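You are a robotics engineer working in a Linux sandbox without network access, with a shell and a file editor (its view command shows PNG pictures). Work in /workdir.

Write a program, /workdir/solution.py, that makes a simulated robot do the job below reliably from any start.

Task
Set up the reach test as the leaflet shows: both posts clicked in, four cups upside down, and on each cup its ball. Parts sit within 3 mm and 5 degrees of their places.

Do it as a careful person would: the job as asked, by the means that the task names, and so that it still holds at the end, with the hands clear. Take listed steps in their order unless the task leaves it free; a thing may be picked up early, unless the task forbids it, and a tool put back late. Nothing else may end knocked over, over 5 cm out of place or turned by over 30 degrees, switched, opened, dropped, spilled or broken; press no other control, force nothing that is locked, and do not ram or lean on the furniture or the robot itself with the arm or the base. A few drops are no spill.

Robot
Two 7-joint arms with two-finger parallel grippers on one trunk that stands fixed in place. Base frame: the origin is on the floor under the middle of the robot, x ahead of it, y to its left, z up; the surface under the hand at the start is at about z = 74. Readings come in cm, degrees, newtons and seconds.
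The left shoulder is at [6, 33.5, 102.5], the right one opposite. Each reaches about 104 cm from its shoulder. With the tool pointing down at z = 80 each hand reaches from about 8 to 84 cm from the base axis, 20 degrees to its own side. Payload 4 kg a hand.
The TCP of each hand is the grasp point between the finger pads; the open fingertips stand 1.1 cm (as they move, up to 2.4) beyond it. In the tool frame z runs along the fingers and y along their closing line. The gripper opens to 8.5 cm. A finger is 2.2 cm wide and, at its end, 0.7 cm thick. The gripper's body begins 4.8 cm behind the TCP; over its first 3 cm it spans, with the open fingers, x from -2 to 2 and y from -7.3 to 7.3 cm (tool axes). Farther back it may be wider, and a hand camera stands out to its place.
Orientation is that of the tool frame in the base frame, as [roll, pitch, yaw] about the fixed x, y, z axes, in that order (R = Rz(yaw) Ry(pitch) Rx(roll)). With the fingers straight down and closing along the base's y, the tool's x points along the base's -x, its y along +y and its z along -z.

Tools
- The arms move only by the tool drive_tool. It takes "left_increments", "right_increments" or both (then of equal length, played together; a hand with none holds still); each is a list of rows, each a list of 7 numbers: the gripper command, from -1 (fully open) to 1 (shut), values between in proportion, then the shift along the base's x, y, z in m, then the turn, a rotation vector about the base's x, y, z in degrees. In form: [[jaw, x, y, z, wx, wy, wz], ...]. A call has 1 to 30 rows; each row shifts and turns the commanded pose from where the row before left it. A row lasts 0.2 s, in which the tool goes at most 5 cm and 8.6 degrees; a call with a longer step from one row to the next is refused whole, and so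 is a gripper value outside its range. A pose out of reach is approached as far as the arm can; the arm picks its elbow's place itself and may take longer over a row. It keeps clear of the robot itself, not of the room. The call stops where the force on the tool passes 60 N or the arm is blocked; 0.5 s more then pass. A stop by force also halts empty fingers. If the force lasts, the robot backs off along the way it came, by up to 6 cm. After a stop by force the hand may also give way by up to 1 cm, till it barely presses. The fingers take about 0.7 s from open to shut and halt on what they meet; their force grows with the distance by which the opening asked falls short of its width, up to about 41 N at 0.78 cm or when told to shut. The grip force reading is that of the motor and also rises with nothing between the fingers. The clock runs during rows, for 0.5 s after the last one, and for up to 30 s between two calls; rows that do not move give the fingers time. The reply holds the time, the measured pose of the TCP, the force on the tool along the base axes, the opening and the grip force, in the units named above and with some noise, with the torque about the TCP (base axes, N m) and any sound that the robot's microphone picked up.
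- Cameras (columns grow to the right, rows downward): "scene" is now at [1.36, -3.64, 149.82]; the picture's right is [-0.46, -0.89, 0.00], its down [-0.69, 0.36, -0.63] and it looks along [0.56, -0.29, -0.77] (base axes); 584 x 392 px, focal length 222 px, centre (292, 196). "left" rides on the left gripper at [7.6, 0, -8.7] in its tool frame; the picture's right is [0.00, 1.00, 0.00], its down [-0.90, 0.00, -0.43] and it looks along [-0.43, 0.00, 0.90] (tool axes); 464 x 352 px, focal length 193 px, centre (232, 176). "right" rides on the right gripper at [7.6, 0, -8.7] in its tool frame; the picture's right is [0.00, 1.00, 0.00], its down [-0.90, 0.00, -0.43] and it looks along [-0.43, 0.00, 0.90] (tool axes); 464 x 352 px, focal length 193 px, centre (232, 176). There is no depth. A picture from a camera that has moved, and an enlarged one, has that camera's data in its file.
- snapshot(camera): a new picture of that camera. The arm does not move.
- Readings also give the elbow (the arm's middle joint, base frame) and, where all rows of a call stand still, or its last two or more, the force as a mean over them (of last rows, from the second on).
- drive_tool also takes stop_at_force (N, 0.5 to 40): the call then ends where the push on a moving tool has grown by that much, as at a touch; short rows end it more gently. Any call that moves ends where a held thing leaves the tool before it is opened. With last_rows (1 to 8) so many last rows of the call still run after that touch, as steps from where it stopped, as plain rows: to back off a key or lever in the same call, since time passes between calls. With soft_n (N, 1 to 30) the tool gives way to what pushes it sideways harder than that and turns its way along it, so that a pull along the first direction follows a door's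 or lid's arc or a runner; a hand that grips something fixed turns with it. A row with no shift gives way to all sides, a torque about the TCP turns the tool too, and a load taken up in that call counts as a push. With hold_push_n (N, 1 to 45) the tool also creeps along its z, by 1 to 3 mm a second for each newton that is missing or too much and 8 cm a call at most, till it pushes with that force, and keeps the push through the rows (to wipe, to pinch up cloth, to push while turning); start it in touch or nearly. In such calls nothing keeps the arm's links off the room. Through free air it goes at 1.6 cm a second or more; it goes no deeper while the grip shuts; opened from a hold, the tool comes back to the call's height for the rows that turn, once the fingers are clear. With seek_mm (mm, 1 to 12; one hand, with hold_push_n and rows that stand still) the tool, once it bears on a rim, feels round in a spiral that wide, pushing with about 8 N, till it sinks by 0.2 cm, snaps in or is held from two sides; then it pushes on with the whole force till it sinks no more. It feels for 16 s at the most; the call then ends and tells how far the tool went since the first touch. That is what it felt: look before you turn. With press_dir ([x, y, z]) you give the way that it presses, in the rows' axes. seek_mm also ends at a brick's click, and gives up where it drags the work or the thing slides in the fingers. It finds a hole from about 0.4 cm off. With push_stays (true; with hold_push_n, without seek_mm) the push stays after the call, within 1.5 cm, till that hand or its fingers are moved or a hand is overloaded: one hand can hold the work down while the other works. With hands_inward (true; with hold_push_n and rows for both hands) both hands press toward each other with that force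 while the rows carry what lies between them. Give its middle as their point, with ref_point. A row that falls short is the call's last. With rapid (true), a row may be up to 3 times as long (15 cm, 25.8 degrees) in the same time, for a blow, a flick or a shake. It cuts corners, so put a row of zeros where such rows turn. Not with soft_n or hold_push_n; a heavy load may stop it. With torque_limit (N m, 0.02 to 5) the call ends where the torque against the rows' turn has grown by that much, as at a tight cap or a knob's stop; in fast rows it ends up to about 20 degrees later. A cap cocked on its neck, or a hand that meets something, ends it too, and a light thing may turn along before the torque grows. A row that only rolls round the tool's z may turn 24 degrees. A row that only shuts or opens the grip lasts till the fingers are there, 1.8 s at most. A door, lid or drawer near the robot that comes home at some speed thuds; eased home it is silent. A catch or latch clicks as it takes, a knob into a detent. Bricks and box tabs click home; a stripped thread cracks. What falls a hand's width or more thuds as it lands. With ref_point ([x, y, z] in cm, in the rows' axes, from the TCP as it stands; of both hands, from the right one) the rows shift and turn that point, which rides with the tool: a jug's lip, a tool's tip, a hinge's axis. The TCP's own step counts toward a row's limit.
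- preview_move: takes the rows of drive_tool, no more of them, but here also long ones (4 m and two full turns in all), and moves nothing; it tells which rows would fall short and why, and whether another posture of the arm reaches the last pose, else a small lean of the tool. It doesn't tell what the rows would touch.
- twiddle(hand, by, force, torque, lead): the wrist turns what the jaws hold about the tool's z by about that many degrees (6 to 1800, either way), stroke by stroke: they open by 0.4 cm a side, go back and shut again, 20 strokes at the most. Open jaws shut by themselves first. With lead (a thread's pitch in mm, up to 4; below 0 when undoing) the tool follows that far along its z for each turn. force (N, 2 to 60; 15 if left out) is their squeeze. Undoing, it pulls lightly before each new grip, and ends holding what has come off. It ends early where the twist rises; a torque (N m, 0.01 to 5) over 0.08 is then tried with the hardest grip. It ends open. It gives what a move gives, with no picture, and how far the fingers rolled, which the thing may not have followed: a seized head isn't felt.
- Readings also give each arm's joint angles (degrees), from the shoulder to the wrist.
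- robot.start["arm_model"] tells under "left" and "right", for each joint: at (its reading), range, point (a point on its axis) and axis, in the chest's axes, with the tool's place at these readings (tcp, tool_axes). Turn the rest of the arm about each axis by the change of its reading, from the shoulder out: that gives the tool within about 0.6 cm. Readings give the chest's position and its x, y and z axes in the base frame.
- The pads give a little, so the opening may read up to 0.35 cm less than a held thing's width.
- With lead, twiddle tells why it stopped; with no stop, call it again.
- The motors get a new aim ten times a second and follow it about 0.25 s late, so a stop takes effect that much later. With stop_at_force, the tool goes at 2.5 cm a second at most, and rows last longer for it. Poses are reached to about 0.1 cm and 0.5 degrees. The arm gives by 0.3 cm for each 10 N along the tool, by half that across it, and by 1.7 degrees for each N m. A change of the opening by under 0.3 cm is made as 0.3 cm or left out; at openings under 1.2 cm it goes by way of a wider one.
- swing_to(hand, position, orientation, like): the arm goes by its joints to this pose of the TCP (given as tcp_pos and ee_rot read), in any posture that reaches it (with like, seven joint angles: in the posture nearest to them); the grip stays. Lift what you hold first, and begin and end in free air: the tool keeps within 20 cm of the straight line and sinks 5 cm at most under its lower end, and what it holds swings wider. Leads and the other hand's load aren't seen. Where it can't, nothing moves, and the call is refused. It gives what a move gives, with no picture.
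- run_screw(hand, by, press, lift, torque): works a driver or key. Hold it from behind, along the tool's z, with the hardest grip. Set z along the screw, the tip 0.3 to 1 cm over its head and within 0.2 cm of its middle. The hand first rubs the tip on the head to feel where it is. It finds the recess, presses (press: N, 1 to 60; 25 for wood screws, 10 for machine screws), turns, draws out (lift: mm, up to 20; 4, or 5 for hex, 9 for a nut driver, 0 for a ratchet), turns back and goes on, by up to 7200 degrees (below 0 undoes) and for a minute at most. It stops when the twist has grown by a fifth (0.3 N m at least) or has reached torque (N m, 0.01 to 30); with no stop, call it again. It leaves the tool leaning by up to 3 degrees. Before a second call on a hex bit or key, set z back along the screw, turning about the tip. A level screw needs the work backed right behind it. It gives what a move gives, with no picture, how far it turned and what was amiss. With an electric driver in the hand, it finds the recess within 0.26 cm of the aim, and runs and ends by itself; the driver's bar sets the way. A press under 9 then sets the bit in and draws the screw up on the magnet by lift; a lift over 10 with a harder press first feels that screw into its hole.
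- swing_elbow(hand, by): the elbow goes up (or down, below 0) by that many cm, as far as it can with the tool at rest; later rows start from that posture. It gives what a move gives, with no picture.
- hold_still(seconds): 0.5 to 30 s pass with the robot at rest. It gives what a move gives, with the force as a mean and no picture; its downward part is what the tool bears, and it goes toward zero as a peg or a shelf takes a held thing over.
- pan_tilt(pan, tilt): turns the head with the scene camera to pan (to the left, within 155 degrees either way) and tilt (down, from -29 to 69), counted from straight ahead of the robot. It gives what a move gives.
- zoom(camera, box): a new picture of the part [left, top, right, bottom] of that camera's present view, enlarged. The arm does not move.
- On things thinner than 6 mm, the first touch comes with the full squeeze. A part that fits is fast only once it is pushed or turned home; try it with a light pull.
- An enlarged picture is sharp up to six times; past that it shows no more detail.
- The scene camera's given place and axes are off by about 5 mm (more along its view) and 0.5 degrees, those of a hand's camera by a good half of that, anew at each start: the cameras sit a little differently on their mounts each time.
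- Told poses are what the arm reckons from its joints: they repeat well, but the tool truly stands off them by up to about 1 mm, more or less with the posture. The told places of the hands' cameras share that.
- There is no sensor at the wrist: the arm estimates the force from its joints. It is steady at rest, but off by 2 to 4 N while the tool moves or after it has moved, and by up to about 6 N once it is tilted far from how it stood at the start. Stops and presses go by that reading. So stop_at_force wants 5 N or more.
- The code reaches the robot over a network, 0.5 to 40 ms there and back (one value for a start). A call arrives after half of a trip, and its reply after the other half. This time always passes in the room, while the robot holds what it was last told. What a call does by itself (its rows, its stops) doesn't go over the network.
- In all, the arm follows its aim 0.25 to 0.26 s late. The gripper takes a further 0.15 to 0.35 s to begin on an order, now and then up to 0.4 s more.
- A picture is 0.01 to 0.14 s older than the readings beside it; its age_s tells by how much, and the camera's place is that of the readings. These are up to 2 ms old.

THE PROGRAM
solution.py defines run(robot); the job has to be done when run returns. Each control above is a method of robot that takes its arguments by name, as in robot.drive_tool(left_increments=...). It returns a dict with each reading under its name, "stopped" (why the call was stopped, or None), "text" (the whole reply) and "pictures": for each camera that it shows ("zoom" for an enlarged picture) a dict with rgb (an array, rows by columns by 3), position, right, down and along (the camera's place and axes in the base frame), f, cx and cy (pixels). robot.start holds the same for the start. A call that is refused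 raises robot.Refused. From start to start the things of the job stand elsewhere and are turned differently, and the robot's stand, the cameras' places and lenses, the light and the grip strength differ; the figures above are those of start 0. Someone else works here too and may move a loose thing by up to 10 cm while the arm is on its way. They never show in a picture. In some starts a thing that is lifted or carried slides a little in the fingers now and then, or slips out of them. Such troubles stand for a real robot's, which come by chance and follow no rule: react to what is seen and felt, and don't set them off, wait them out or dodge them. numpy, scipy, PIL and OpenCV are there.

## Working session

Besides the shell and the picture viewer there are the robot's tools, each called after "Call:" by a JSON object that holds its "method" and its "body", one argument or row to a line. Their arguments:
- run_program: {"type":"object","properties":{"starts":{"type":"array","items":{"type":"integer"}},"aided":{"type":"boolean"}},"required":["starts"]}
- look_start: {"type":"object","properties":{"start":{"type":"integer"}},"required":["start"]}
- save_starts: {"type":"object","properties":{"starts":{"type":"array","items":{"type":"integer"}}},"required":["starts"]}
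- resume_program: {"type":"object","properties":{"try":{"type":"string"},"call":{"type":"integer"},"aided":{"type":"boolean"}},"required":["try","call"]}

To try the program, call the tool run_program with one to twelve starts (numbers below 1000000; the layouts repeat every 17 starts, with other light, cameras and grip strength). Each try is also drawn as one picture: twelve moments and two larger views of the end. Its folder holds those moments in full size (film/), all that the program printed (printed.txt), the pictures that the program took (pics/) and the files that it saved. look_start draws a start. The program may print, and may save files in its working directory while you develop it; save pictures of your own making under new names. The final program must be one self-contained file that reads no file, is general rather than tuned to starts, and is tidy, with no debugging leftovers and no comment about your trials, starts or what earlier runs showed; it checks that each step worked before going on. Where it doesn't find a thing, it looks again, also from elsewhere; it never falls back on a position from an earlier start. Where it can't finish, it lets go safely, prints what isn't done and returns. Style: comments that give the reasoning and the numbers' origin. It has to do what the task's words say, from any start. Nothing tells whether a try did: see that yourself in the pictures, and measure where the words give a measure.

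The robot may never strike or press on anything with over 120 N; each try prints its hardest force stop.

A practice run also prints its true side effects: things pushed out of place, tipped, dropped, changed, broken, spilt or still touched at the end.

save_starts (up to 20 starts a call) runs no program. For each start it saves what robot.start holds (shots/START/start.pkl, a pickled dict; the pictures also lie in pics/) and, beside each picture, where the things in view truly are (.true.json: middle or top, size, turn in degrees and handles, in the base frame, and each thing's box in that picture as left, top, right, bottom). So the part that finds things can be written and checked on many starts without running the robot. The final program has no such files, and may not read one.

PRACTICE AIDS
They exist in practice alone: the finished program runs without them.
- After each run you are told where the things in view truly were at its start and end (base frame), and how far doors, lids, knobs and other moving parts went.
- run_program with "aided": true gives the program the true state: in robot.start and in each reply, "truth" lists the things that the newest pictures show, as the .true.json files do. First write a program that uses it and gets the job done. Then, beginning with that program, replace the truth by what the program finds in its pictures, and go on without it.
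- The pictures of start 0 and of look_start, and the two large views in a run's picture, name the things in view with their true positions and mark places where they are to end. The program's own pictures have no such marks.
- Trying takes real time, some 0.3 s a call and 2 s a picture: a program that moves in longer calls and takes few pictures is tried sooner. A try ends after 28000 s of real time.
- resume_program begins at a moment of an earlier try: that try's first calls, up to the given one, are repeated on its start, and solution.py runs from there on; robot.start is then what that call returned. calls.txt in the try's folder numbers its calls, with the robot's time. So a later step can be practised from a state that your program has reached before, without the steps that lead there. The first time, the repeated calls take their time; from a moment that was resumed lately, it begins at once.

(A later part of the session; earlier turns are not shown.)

Call:
{"method": "run_program", "body": {
  "starts": [1,2,3,4,5,6,7,8,9,10,11,12],
  "aided": true
}}

```text
start 1: the program ran to its end; ended at 7 s after 6 calls; force stops 0; side effects: none; picture: runs/009_start1/film.png
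truly, at the start (base frame, cm): target cup middle [53.4, -0.3, 76.2], turned 87.0 degrees; target ball middle [46.9, -28.7, 76.0], turned -156.0 degrees; target cup middle [74.3, 4.6, 76.2], turned 65.0 degrees; target ball middle [46.4, -9.9, 76.0], turned -173.0 degrees; target cup middle [61.1, 4.5, 76.2], turned 90.0 degrees; target ball middle [70.8, -44.2, 76.0], turned 80.0 degrees; target cup middle [63.3, 14.6, 76.2], turned 112.0 degrees; target ball middle [36.6, -31.2, 76.0], turned 83.0 degrees; short post middle [73.9, -4.0, 76.6], turned -145.0 degrees; tall post middle [69.7, -27.5, 75.9], turned -145.0 degrees; gripper finger middle [54.1, 24.0, 75.8], turned -90.0 degrees; gripper finger middle [58.9, 24.0, 75.8], turned -90.0 degrees; finger stand middle [56.5, 24.5, 74.7], turned -90.0 degrees; ball holder middle [64.0, -35.5, 74.5], turned -90.0 degrees; joint pin middle [53.9, 33.5, 74.8], turned -90.0 degrees; joint pin middle [53.9, 38.5, 74.8], turned -90.0 degrees
truly, at the end (base frame, cm): target cup middle [53.4, -0.3, 76.2], turned 87.0 degrees; target ball middle [46.9, -28.7, 76.0], turned -156.0 degrees; target cup middle [74.3, 4.6, 76.2], turned 65.0 degrees; target ball middle [46.4, -9.9, 76.0], turned -173.0 degrees; target cup middle [61.1, 4.5, 76.2], turned 90.0 degrees; target ball middle [70.8, -44.2, 76.0], turned 80.0 degrees; target cup middle [63.3, 14.6, 76.2], turned 112.0 degrees; target ball middle [36.6, -31.2, 76.0], turned 83.0 degrees; short post middle [73.9, -4.0, 76.6], turned -145.0 degrees; tall post middle [69.7, -27.5, 75.9], turned -145.0 degrees; joint pin middle [53.9, 33.5, 74.8], turned -90.0 degrees; gripper finger middle [54.1, 24.0, 75.8], turned -90.0 degrees; joint pin middle [53.9, 38.5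, 74.8], turned -90.0 degrees; small servo middle [53.0, 43.5, 75.2], turned -90.0 degrees; gripper finger middle [58.9, 24.0, 75.8], turned -90.0 degrees; upper arm link middle [75.0, 47.9, 81.2], turned -90.0 degrees

start 2: the program ran to its end; ended at 6 s after 6 calls; force stops 0; side effects: none; picture: runs/009_start2/film.png
truly, at the start (base frame, cm): target cup middle [36.9, -0.8, 76.2], turned 86.0 degrees; target ball middle [70.0, -32.4, 76.0], turned 178.0 degrees; target cup middle [64.3, 15.1, 76.2], turned 108.0 degrees; target ball middle [50.1, -41.0, 76.0], turned 65.0 degrees; target cup middle [59.5, 4.8, 76.2], turned 94.0 degrees; target ball middle [61.5, -45.3, 76.0], turned -167.0 degrees; target cup middle [52.3, 10.9, 76.2], turned 88.0 degrees; target ball middle [43.1, -37.2, 76.0], turned -76.0 degrees; short post middle [69.3, -0.7, 76.6], turned -74.0 degrees; tall post middle [40.4, -11.7, 75.9], turned -29.0 degrees; ball holder middle [50.6, -26.2, 74.5], turned -93.0 degrees; gripper finger middle [49.1, 29.0, 75.8], turned -90.0 degrees; gripper finger middle [53.9, 29.0, 75.8], turned -90.0 degrees; finger stand middle [51.5, 29.5, 74.7], turned -90.0 degrees; joint pin middle [48.9, 38.5, 74.8], turned -90.0 degrees; joint pin middle [48.9, 43.5, 74.8], turned -90.0 degrees
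truly, at the end (base frame, cm): target cup middle [36.9, -0.8, 76.2], turned 86.0 degrees; target ball middle [70.0, -32.4, 76.0], turned 178.0 degrees; target cup middle [64.3, 15.1, 76.2], turned 108.0 degrees; target ball middle [50.1, -41.0, 76.0], turned 65.0 degrees; target cup middle [59.5, 4.8, 76.2], turned 94.0 degrees; target ball middle [61.5, -45.3, 76.0], turned -167.0 degrees; target cup middle [52.3, 10.9, 76.2], turned 88.0 degrees; target ball middle [43.1, -37.2, 76.0], turned -76.0 degrees; short post middle [69.3, -0.7, 76.6], turned -74.0 degrees; tall post middle [40.4, -11.7, 75.9], turned -29.0 degrees; gripper finger middle [53.9, 29.0, 75.8], turned -90.0 degrees; gripper finger middle [49.1, 29.0, 75.8], turned -90.0 degrees; joint pin middle [48.9, 38.5, 74.8], turned -90.0 degrees; finger stand middle [51.5, 29.5, 74.7], turned -90.0 degrees; ball holder middle [50.6, -26.2, 74.5], turned -93.0 degrees; joint pin middle [48.9, 43.5, 74.8], turned -90.0 degrees

start 3: the program ran to its end; ended at 7 s after 6 calls; force stops 0; side effects: none; picture: runs/009_start3/film.png
truly, at the start (base frame, cm): target cup middle [52.9, -0.5, 76.2], turned 106.0 degrees; target ball middle [81.7, -14.1, 76.0], turned -72.0 degrees; target cup middle [74.4, 9.4, 76.2], turned 116.0 degrees; target ball middle [42.5, -43.7, 76.0], turned 178.0 degrees; target cup middle [67.0, 4.8, 76.2], turned 92.0 degrees; target ball middle [70.9, -3.4, 76.0], turned 157.0 degrees; target cup middle [51.6, 8.4, 76.2], turned 106.0 degrees; target ball middle [71.4, -45.6, 76.0], turned 179.0 degrees; short post middle [51.8, -12.7, 76.6], turned 20.0 degrees; tall post middle [75.8, -22.3, 75.9], turned -159.0 degrees; gripper finger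 middle [54.1, 23.9, 75.8], turned -90.0 degrees; gripper finger middle [58.9, 23.9, 75.8], turned -90.0 degrees; finger stand middle [56.5, 24.5, 74.7], turned -90.0 degrees; joint pin middle [54.0, 33.5, 74.8], turned -90.0 degrees; joint pin middle [54.0, 38.5, 74.8], turned -90.0 degrees; gripper palm middle [73.5, 22.6, 76.3], turned -90.0 degrees
truly, at the end (base frame, cm): target cup middle [52.9, -0.5, 76.2], turned 106.0 degrees; target ball middle [81.7, -14.1, 76.0], turned -72.0 degrees; target cup middle [74.4, 9.4, 76.2], turned 116.0 degrees; target ball middle [42.5, -43.7, 76.0], turned 178.0 degrees; target cup middle [67.0, 4.8, 76.2], turned 92.0 degrees; target ball middle [70.9, -3.4, 76.0], turned 157.0 degrees; target cup middle [51.6, 8.4, 76.2], turned 106.0 degrees; target ball middle [71.4, -45.6, 76.0], turned 179.0 degrees; short post middle [51.8, -12.7, 76.6], turned 20.0 degrees; tall post middle [75.8, -22.3, 75.9], turned -159.0 degrees; joint pin middle [54.0, 33.5, 74.8], turned -90.0 degrees; gripper finger middle [54.1, 23.9, 75.8], turned -90.0 degrees; joint pin middle [54.0, 38.5, 74.8], turned -90.0 degrees; small servo middle [53.0, 43.5, 75.2], turned -90.0 degrees; gripper finger middle [58.9, 23.9, 75.8], turned -90.0 degrees; upper arm link middle [75.0, 47.9, 81.2], turned -90.0 degrees

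start 4: the program ran to its end; ended at 7 s after 6 calls; force stops 0; side effects: none; picture: runs/009_start4/film.png
truly, at the start (base frame, cm): target cup middle [38.7, -1.3, 76.2], turned 63.0 degrees; target ball middle [65.2, -2.4, 76.0], turned 110.0 degrees; target cup middle [68.5, 10.0, 76.2], turned 86.0 degrees; target ball middle [72.9, -39.0, 76.0], turned 103.0 degrees; target cup middle [59.4, 11.2, 76.2], turned 98.0 degrees; target ball middle [37.0, -33.6, 76.0], turned 53.0 degrees; target cup middle [50.1, 9.9, 76.2], turned 92.0 degrees; target ball middle [45.6, -24.0, 76.0], turned -161.0 degrees; short post middle [47.8, -1.5, 76.6], turned 169.0 degrees; tall post middle [65.8, -14.2, 75.9], turned 95.0 degrees; gripper finger middle [49.1, 29.0, 75.8], turned -90.0 degrees; gripper finger middle [53.9, 29.0, 75.8], turned -90.0 degrees; finger stand middle [51.5, 29.5, 74.7], turned -90.0 degrees; ball holder middle [59.0, -30.5, 74.5], turned -90.0 degrees; joint pin middle [48.9, 38.5, 74.8], turned -90.0 degrees; gripper palm middle [68.5, 27.7, 76.3], turned -90.0 degrees
truly, at the end (base frame, cm): target cup middle [38.7, -1.3, 76.2], turned 63.0 degrees; target ball middle [65.2, -2.4, 76.0], turned 110.0 degrees; target cup middle [68.5, 10.0, 76.2], turned 86.0 degrees; target ball middle [72.9, -39.0, 76.0], turned 103.0 degrees; target cup middle [59.4, 11.2, 76.2], turned 98.0 degrees; target ball middle [37.0, -33.6, 76.0], turned 53.0 degrees; target cup middle [50.1, 9.9, 76.2], turned 92.0 degrees; target ball middle [45.6, -24.0, 76.0], turned -161.0 degrees; short post middle [47.8, -1.5, 76.6], turned 169.0 degrees; tall post middle [65.8, -14.2, 75.9], turned 95.0 degrees; gripper finger middle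 [53.9, 29.0, 75.8], turned -90.0 degrees; gripper finger middle [49.1, 29.0, 75.8], turned -90.0 degrees; joint pin middle [48.9, 38.5, 74.8], turned -90.0 degrees; finger stand middle [51.5, 29.5, 74.7], turned -90.0 degrees; ball holder middle [59.0, -30.5, 74.5], turned -90.0 degrees; joint pin middle [48.9, 43.5, 74.8], turned -90.0 degrees

start 5: the program ran to its end; ended at 7 s after 6 calls; force stops 0; side effects: none; picture: runs/009_start5/film.png
truly, at the start (base frame, cm): target cup middle [52.0, 6.1, 76.2], turned 83.0 degrees; target ball middle [70.4, -16.1, 76.0], turned 55.0 degrees; target cup middle [63.7, 15.6, 76.2], turned 58.0 degrees; target ball middle [45.2, -15.5, 76.0], turned -105.0 degrees; target cup middle [63.3, 7.8, 76.2], turned 92.0 degrees; target ball middle [71.7, -38.8, 76.0], turned 48.0 degrees; target cup middle [42.3, 6.3, 76.2], turned 78.0 degrees; target ball middle [68.9, -22.8, 76.0], turned 10.0 degrees; short post middle [67.5, -2.1, 76.6], turned -107.0 degrees; tall post middle [44.2, -6.7, 75.9], turned -160.0 degrees; gripper finger middle [49.1, 28.9, 75.8], turned -90.0 degrees; gripper finger middle [53.9, 28.9, 75.8], turned -90.0 degrees; finger stand middle [51.5, 29.5, 74.7], turned -90.0 degrees; ball holder middle [59.0, -30.5, 74.5], turned -90.0 degrees; gripper palm middle [68.5, 27.6, 76.3], turned -90.0 degrees; joint pin middle [49.0, 38.5, 74.8], turned -90.0 degrees
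truly, at the end (base frame, cm): target cup middle [52.0, 6.1, 76.2], turned 83.0 degrees; target ball middle [70.4, -16.1, 76.0], turned 55.0 degrees; target cup middle [63.7, 15.6, 76.2], turned 58.0 degrees; target ball middle [45.2, -15.5, 76.0], turned -105.0 degrees; target cup middle [63.3, 7.8, 76.2], turned 92.0 degrees; target ball middle [71.7, -38.8, 76.0], turned 48.0 degrees; target cup middle [42.3, 6.3, 76.2], turned 78.0 degrees; target ball middle [68.9, -22.8, 76.0], turned 10.0 degrees; short post middle [67.5, -2.1, 76.6], turned -107.0 degrees; tall post middle [44.2, -6.7, 75.9], turned -160.0 degrees; gripper finger middle [53.9, 28.9, 75.8], turned -90.0 degrees; gripper finger middle [49.1, 28.9, 75.8], turned -90.0 degrees; joint pin middle [49.0, 38.5, 74.8], turned -90.0 degrees; finger stand middle [51.5, 29.5, 74.7], turned -90.0 degrees; ball holder middle [59.0, -30.5, 74.5], turned -90.0 degrees; joint pin middle [49.0, 43.5, 74.8], turned -90.0 degrees

start 6: the program ran to its end; ended at 7 s after 6 calls; force stops 0; side effects: none; picture: runs/009_start6/film.png
truly, at the start (base frame, cm): target cup middle [48.9, 6.3, 76.2], turned 89.0 degrees; target ball middle [46.0, -42.0, 76.0], turned -109.0 degrees; target cup middle [57.4, 13.0, 76.2], turned 103.0 degrees; target ball middle [66.0, -25.2, 76.0], turned 42.0 degrees; target cup middle [69.6, -4.1, 76.2], turned 88.0 degrees; target ball middle [59.7, -39.4, 76.0], turned 72.0 degrees; target cup middle [45.2, 16.6, 76.2], turned 74.0 degrees; target ball middle [43.0, -12.9, 76.0], turned 18.0 degrees; short post middle [70.5, -17.0, 76.6], turned 56.0 degrees; tall post middle [70.0, 8.1, 75.9], turned 135.0 degrees; gripper finger middle [53.9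, 28.9, 75.8], turned -90.0 degrees; gripper finger middle [49.1, 28.9, 75.8], turned -90.0 degrees; finger stand middle [51.5, 29.5, 74.7], turned -90.0 degrees; gripper palm middle [68.5, 27.6, 76.3], turned -90.0 degrees; joint pin middle [49.0, 38.5, 74.8], turned -90.0 degrees; ball holder middle [59.0, -30.5, 74.5], turned -90.0 degrees
truly, at the end (base frame, cm): target cup middle [48.9, 6.3, 76.2], turned 89.0 degrees; target ball middle [46.0, -42.0, 76.0], turned -109.0 degrees; target cup middle [57.4, 13.0, 76.2], turned 103.0 degrees; target ball middle [66.0, -25.2, 76.0], turned 42.0 degrees; target cup middle [69.6, -4.1, 76.2], turned 88.0 degrees; target ball middle [59.7, -39.4, 76.0], turned 72.0 degrees; target cup middle [45.2, 16.6, 76.2], turned 74.0 degrees; target ball middle [43.0, -12.9, 76.0], turned 18.0 degrees; short post middle [70.5, -17.0, 76.6], turned 56.0 degrees; tall post middle [70.0, 8.1, 75.9], turned 135.0 degrees; gripper finger middle [53.9, 28.9, 75.8], turned -90.0 degrees; gripper finger middle [49.1, 28.9, 75.8], turned -90.0 degrees; joint pin middle [49.0, 38.5, 74.8], turned -90.0 degrees; finger stand middle [51.5, 29.5, 74.7], turned -90.0 degrees; ball holder middle [59.0, -30.5, 74.5], turned -90.0 degrees; joint pin middle [49.0, 43.5, 74.8], turned -90.0 degrees

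start 7: the program ran to its end; ended at 8 s after 6 calls; force stops 0; side effects: none; picture: runs/009_start7/film.png
truly, at the start (base frame, cm): target cup middle [40.2, 3.6, 76.2], turned 91.0 degrees; target ball middle [53.8, -24.1, 76.0], turned -7.0 degrees; target cup middle [68.1, 10.7, 76.2], turned 95.0 degrees; target ball middle [37.5, -30.4, 76.0], turned 56.0 degrees; target cup middle [59.4, 10.7, 76.2], turned 77.0 degrees; target ball middle [52.5, -38.8, 76.0], turned -86.0 degrees; target cup middle [46.0, 11.6, 76.2], turned 112.0 degrees; target ball middle [69.3, -41.0, 76.0], turned -128.0 degrees; short post middle [64.8, -6.1, 76.6], turned -34.0 degrees; tall post middle [69.8, -20.4, 75.9], turned 77.0 degrees; gripper finger middle [49.1, 28.9, 75.8], turned -90.0 degrees; gripper finger middle [53.9, 28.9, 75.8], turned -90.0 degrees; finger stand middle [51.5, 29.5, 74.7], turned -90.0 degrees; joint pin middle [49.0, 38.5, 74.8], turned -90.0 degrees; ball holder middle [59.0, -30.5, 74.5], turned -90.0 degrees; joint pin middle [49.0, 43.5, 74.8], turned -90.0 degrees
truly, at the end (base frame, cm): target cup middle [40.2, 3.6, 76.2], turned 91.0 degrees; target ball middle [53.8, -24.1, 76.0], turned -7.0 degrees; target cup middle [68.1, 10.7, 76.2], turned 95.0 degrees; target ball middle [37.5, -30.4, 76.0], turned 56.0 degrees; target cup middle [59.4, 10.7, 76.2], turned 77.0 degrees; target ball middle [52.5, -38.8, 76.0], turned -86.0 degrees; target cup middle [46.0, 11.6, 76.2], turned 112.0 degrees; target ball middle [69.3, -41.0, 76.0], turned -128.0 degrees; short post middle [64.8, -6.1, 76.6], turned -34.0 degrees; tall post middle [69.8, -20.4, 75.9], turned 77.0 degrees; gripper finger middle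 [53.9, 28.9, 75.8], turned -90.0 degrees; gripper finger middle [49.1, 28.9, 75.8], turned -90.0 degrees; joint pin middle [49.0, 38.5, 74.8], turned -90.0 degrees; finger stand middle [51.5, 29.5, 74.7], turned -90.0 degrees; ball holder middle [59.0, -30.5, 74.5], turned -90.0 degrees; joint pin middle [49.0, 43.5, 74.8], turned -90.0 degrees

start 8: the program ran to its end; ended at 7 s after 6 calls; force stops 0; side effects: none; picture: runs/009_start8/film.png
truly, at the start (base frame, cm): target cup middle [47.1, -5.6, 76.2], turned 64.0 degrees; target ball middle [74.9, 1.0, 76.0], turned -83.0 degrees; target cup middle [74.4, 9.5, 76.2], turned 124.0 degrees; target ball middle [69.3, -28.7, 76.0], turned -178.0 degrees; target cup middle [55.5, -0.2, 76.2], turned 85.0 degrees; target ball middle [47.1, -16.1, 76.0], turned 90.0 degrees; target cup middle [57.8, 12.0, 76.2], turned 124.0 degrees; target ball middle [38.5, -22.3, 76.0], turned -171.0 degrees; short post middle [69.3, -11.6, 76.6], turned -169.0 degrees; tall post middle [68.4, -46.0, 75.9], turned -48.0 degrees; gripper finger middle [54.1, 24.0, 75.8], turned -90.0 degrees; ball holder middle [64.0, -35.5, 74.5], turned -90.0 degrees; gripper finger middle [58.9, 24.0, 75.8], turned -90.0 degrees; finger stand middle [56.5, 24.5, 74.7], turned -90.0 degrees; joint pin middle [53.9, 33.5, 74.8], turned -90.0 degrees; joint pin middle [53.9, 38.5, 74.8], turned -90.0 degrees
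truly, at the end (base frame, cm): target cup middle [47.1, -5.6, 76.2], turned 64.0 degrees; target ball middle [74.9, 1.0, 76.0], turned -83.0 degrees; target cup middle [74.4, 9.5, 76.2], turned 124.0 degrees; target ball middle [69.3, -28.7, 76.0], turned -178.0 degrees; target cup middle [55.5, -0.2, 76.2], turned 85.0 degrees; target ball middle [47.1, -16.1, 76.0], turned 90.0 degrees; target cup middle [57.8, 12.0, 76.2], turned 124.0 degrees; target ball middle [38.5, -22.3, 76.0], turned -171.0 degrees; short post middle [69.3, -11.6, 76.6], turned -169.0 degrees; tall post middle [68.4, -46.0, 75.9], turned -48.0 degrees; joint pin middle [53.9, 33.5, 74.8], turned -90.0 degrees; gripper finger middle [54.1, 24.0, 75.8], turned -90.0 degrees; joint pin middle [53.9, 38.5, 74.8], turned -90.0 degrees; small servo middle [53.0, 43.5, 75.2], turned -90.0 degrees; gripper finger middle [58.9, 24.0, 75.8], turned -90.0 degrees; upper arm link middle [75.0, 47.9, 81.2], turned -90.0 degrees

start 9: the program ran to its end; ended at 8 s after 6 calls; force stops 0; side effects: none; picture: runs/009_start9/film.png
truly, at the start (base frame, cm): target cup middle [41.0, -1.4, 76.2], turned 75.0 degrees; target ball middle [52.3, -23.8, 76.0], turned -57.0 degrees; target cup middle [61.3, 13.3, 76.2], turned 83.0 degrees; target ball middle [57.8, -37.3, 76.0], turned 107.0 degrees; target cup middle [60.0, 5.8, 76.2], turned 93.0 degrees; target ball middle [29.8, -13.6, 76.0], turned -59.0 degrees; target cup middle [44.1, 10.0, 76.2], turned 123.0 degrees; target ball middle [50.2, -40.7, 76.0], turned 171.0 degrees; short post middle [64.5, -2.5, 76.6], turned 142.0 degrees; tall post middle [67.8, -20.9, 75.9], turned 40.0 degrees; gripper finger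 middle [49.1, 29.0, 75.8], turned -90.0 degrees; gripper finger middle [53.9, 29.0, 75.8], turned -90.0 degrees; finger stand middle [51.5, 29.5, 74.7], turned -90.0 degrees; ball holder middle [59.0, -30.5, 74.5], turned -90.0 degrees; joint pin middle [48.9, 38.5, 74.8], turned -90.0 degrees; joint pin middle [48.9, 43.5, 74.8], turned -90.0 degrees
truly, at the end (base frame, cm): target cup middle [41.0, -1.4, 76.2], turned 75.0 degrees; target ball middle [52.3, -23.8, 76.0], turned -57.0 degrees; target cup middle [61.3, 13.3, 76.2], turned 83.0 degrees; target ball middle [57.8, -37.3, 76.0], turned 107.0 degrees; target cup middle [60.0, 5.8, 76.2], turned 93.0 degrees; target ball middle [29.8, -13.6, 76.0], turned -59.0 degrees; target cup middle [44.1, 10.0, 76.2], turned 123.0 degrees; target ball middle [50.2, -40.7, 76.0], turned 171.0 degrees; short post middle [64.5, -2.5, 76.6], turned 142.0 degrees; tall post middle [67.8, -20.9, 75.9], turned 40.0 degrees; gripper finger middle [53.9, 29.0, 75.8], turned -90.0 degrees; gripper finger middle [49.1, 29.0, 75.8], turned -90.0 degrees; joint pin middle [48.9, 38.5, 74.8], turned -90.0 degrees; finger stand middle [51.5, 29.5, 74.7], turned -90.0 degrees; ball holder middle [59.0, -30.5, 74.5], turned -90.0 degrees; joint pin middle [48.9, 43.5, 74.8], turned -90.0 degrees

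start 10: the program ran to its end; ended at 7 s after 6 calls; force stops 0; side effects: none; picture: runs/009_start10/film.png
truly, at the start (base frame, cm): target cup middle [43.7, 5.7, 76.2], turned 111.0 degrees; target ball middle [68.9, -19.3, 76.0], turned -99.0 degrees; target cup middle [62.2, 13.8, 76.2], turned 78.0 degrees; target ball middle [68.9, -42.1, 76.0], turned -115.0 degrees; target cup middle [69.2, 4.7, 76.2], turned 116.0 degrees; target ball middle [53.5, -23.8, 76.0], turned 173.0 degrees; target cup middle [53.6, 4.4, 76.2], turned 89.0 degrees; target ball middle [43.0, -8.4, 76.0], turned -118.0 degrees; short post middle [67.5, -4.7, 76.6], turned 47.0 degrees; tall post middle [35.6, -16.4, 75.9], turned 89.0 degrees; gripper finger middle [53.9, 28.9, 75.8], turned -90.0 degrees; gripper finger middle [49.1, 28.9, 75.8], turned -90.0 degrees; finger stand middle [51.5, 29.5, 74.7], turned -90.0 degrees; joint pin middle [49.0, 38.5, 74.8], turned -90.0 degrees; ball holder middle [59.0, -30.5, 74.5], turned -90.0 degrees; gripper palm middle [68.5, 27.6, 76.3], turned -90.0 degrees
truly, at the end (base frame, cm): target cup middle [43.7, 5.7, 76.2], turned 111.0 degrees; target ball middle [68.9, -19.3, 76.0], turned -99.0 degrees; target cup middle [62.2, 13.8, 76.2], turned 78.0 degrees; target ball middle [68.9, -42.1, 76.0], turned -115.0 degrees; target cup middle [69.2, 4.7, 76.2], turned 116.0 degrees; target ball middle [53.5, -23.8, 76.0], turned 173.0 degrees; target cup middle [53.6, 4.4, 76.2], turned 89.0 degrees; target ball middle [43.0, -8.4, 76.0], turned -118.0 degrees; short post middle [67.5, -4.7, 76.6], turned 47.0 degrees; tall post middle [35.6, -16.4, 75.9], turned 89.0 degrees; gripper finger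 middle [53.9, 28.9, 75.8], turned -90.0 degrees; gripper finger middle [49.1, 28.9, 75.8], turned -90.0 degrees; joint pin middle [49.0, 38.5, 74.8], turned -90.0 degrees; finger stand middle [51.5, 29.5, 74.7], turned -90.0 degrees; ball holder middle [59.0, -30.5, 74.5], turned -90.0 degrees; joint pin middle [49.0, 43.5, 74.8], turned -90.0 degrees

start 11: the program ran to its end; ended at 11 s after 6 calls; force stops 0; side effects: none; picture: runs/009_start11/film.png
truly, at the start (base frame, cm): target cup middle [51.7, 5.6, 76.2], turned 83.0 degrees; target ball middle [71.3, -9.8, 76.0], turned -35.0 degrees; target cup middle [71.1, 12.8, 76.2], turned 76.0 degrees; target ball middle [52.4, -40.6, 76.0], turned -118.0 degrees; target cup middle [61.5, 6.1, 76.2], turned 93.0 degrees; target ball middle [43.5, -19.4, 76.0], turned -1.0 degrees; target cup middle [43.5, 13.4, 76.2], turned 110.0 degrees; target ball middle [35.9, -11.5, 76.0], turned 33.0 degrees; short post middle [40.5, -2.2, 76.6], turned 41.0 degrees; tall post middle [72.5, -40.2, 75.9], turned 65.0 degrees; gripper finger middle [49.1, 29.0, 75.8], turned -90.0 degrees; gripper finger middle [53.9, 29.0, 75.8], turned -90.0 degrees; finger stand middle [51.5, 29.5, 74.7], turned -90.0 degrees; joint pin middle [48.9, 38.5, 74.8], turned -90.0 degrees; joint pin middle [48.9, 43.5, 74.8], turned -90.0 degrees; gripper palm middle [68.5, 27.7, 76.3], turned -90.0 degrees
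truly, at the end (base frame, cm): target cup middle [51.7, 5.6, 76.2], turned 83.0 degrees; target ball middle [71.3, -9.8, 76.0], turned -35.0 degrees; target cup middle [71.1, 12.8, 76.2], turned 76.0 degrees; target ball middle [52.4, -40.6, 76.0], turned -118.0 degrees; target cup middle [61.5, 6.1, 76.2], turned 93.0 degrees; target ball middle [43.5, -19.4, 76.0], turned -1.0 degrees; target cup middle [43.5, 13.4, 76.2], turned 110.0 degrees; target ball middle [35.9, -11.5, 76.0], turned 33.0 degrees; short post middle [40.5, -2.2, 76.6], turned 41.0 degrees; tall post middle [72.5, -40.2, 75.9], turned 65.0 degrees; gripper finger middle [53.9, 29.0, 75.8], turned -90.0 degrees; gripper finger middle [49.1, 29.0, 75.8], turned -90.0 degrees; joint pin middle [48.9, 38.5, 74.8], turned -90.0 degrees; finger stand middle [51.5, 29.5, 74.7], turned -90.0 degrees; ball holder middle [59.0, -30.5, 74.5], turned -90.0 degrees; joint pin middle [48.9, 43.5, 74.8], turned -90.0 degrees

start 12: the program ran to its end; ended at 7 s after 6 calls; force stops 0; side effects: none; picture: runs/009_start12/film.png
truly, at the start (base frame, cm): target cup middle [49.0, -8.5, 76.2], turned 124.0 degrees; target ball middle [52.4, -25.8, 76.0], turned 23.0 degrees; target cup middle [66.4, 7.9, 76.2], turned 89.0 degrees; target ball middle [45.6, -33.5, 76.0], turned 144.0 degrees; target cup middle [70.5, 0.9, 76.2], turned 81.0 degrees; target ball middle [79.2, -4.9, 76.0], turned -76.0 degrees; target cup middle [49.3, 8.6, 76.2], turned 70.0 degrees; target ball middle [46.7, -17.7, 76.0], turned -63.0 degrees; short post middle [76.5, -25.9, 76.6], turned -71.0 degrees; tall post middle [81.0, 3.2, 75.9], turned -175.0 degrees; gripper finger middle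 [59.1, 23.9, 75.8], turned -90.0 degrees; gripper finger middle [63.9, 23.9, 75.8], turned -90.0 degrees; finger stand middle [61.5, 24.5, 74.7], turned -90.0 degrees; joint pin middle [59.0, 33.5, 74.8], turned -90.0 degrees; ball holder middle [69.0, -35.5, 74.5], turned -90.0 degrees; joint pin middle [59.0, 38.5, 74.8], turned -90.0 degrees
truly, at the end (base frame, cm): target cup middle [49.0, -8.5, 76.2], turned 124.0 degrees; target ball middle [52.4, -25.8, 76.0], turned 23.0 degrees; target cup middle [66.4, 7.9, 76.2], turned 89.0 degrees; target ball middle [45.6, -33.5, 76.0], turned 144.0 degrees; target cup middle [70.5, 0.9, 76.2], turned 81.0 degrees; target ball middle [79.2, -4.9, 76.0], turned -76.0 degrees; target cup middle [49.3, 8.6, 76.2], turned 70.0 degrees; target ball middle [46.7, -17.7, 76.0], turned -63.0 degrees; short post middle [76.5, -25.9, 76.6], turned -71.0 degrees; tall post middle [81.0, 3.2, 75.9], turned -175.0 degrees; joint pin middle [59.0, 33.5, 74.8], turned -90.0 degrees; joint pin middle [59.0, 38.5, 74.8], turned -90.0 degrees; gripper finger middle [59.1, 23.9, 75.8], turned -90.0 degrees; small servo middle [58.0, 43.5, 75.2], turned -90.0 degrees; gripper finger middle [63.9, 23.9, 75.8], turned -90.0 degrees; finger stand middle [61.5, 24.5, 74.7], turned -90.0 degrees
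```

```bash
cd /workdir; ls runs; ls runs/$(ls runs | tail -1) runs/$(ls runs | tail -1)/pics
```

```text
002_start0
003_start0
004_start0
005_start0
007_start0
008_start0
009_start1
009_start10
009_start11
009_start12
009_start2
009_start3
009_start4
009_start5
009_start6
009_start7
009_start8
009_start9
runs/009_start9:
calls.txt
film
film.png
pics
printed.txt
solution.py
st.pkl

runs/009_start9/pics:
000_left.json
000_left.png
000_right.json
000_right.png
000_scene.json
000_scene.png
005_scene.json
005_scene.png
006_zoom.json
006_zoom.png
007_zoom.json
007_zoom.png
```

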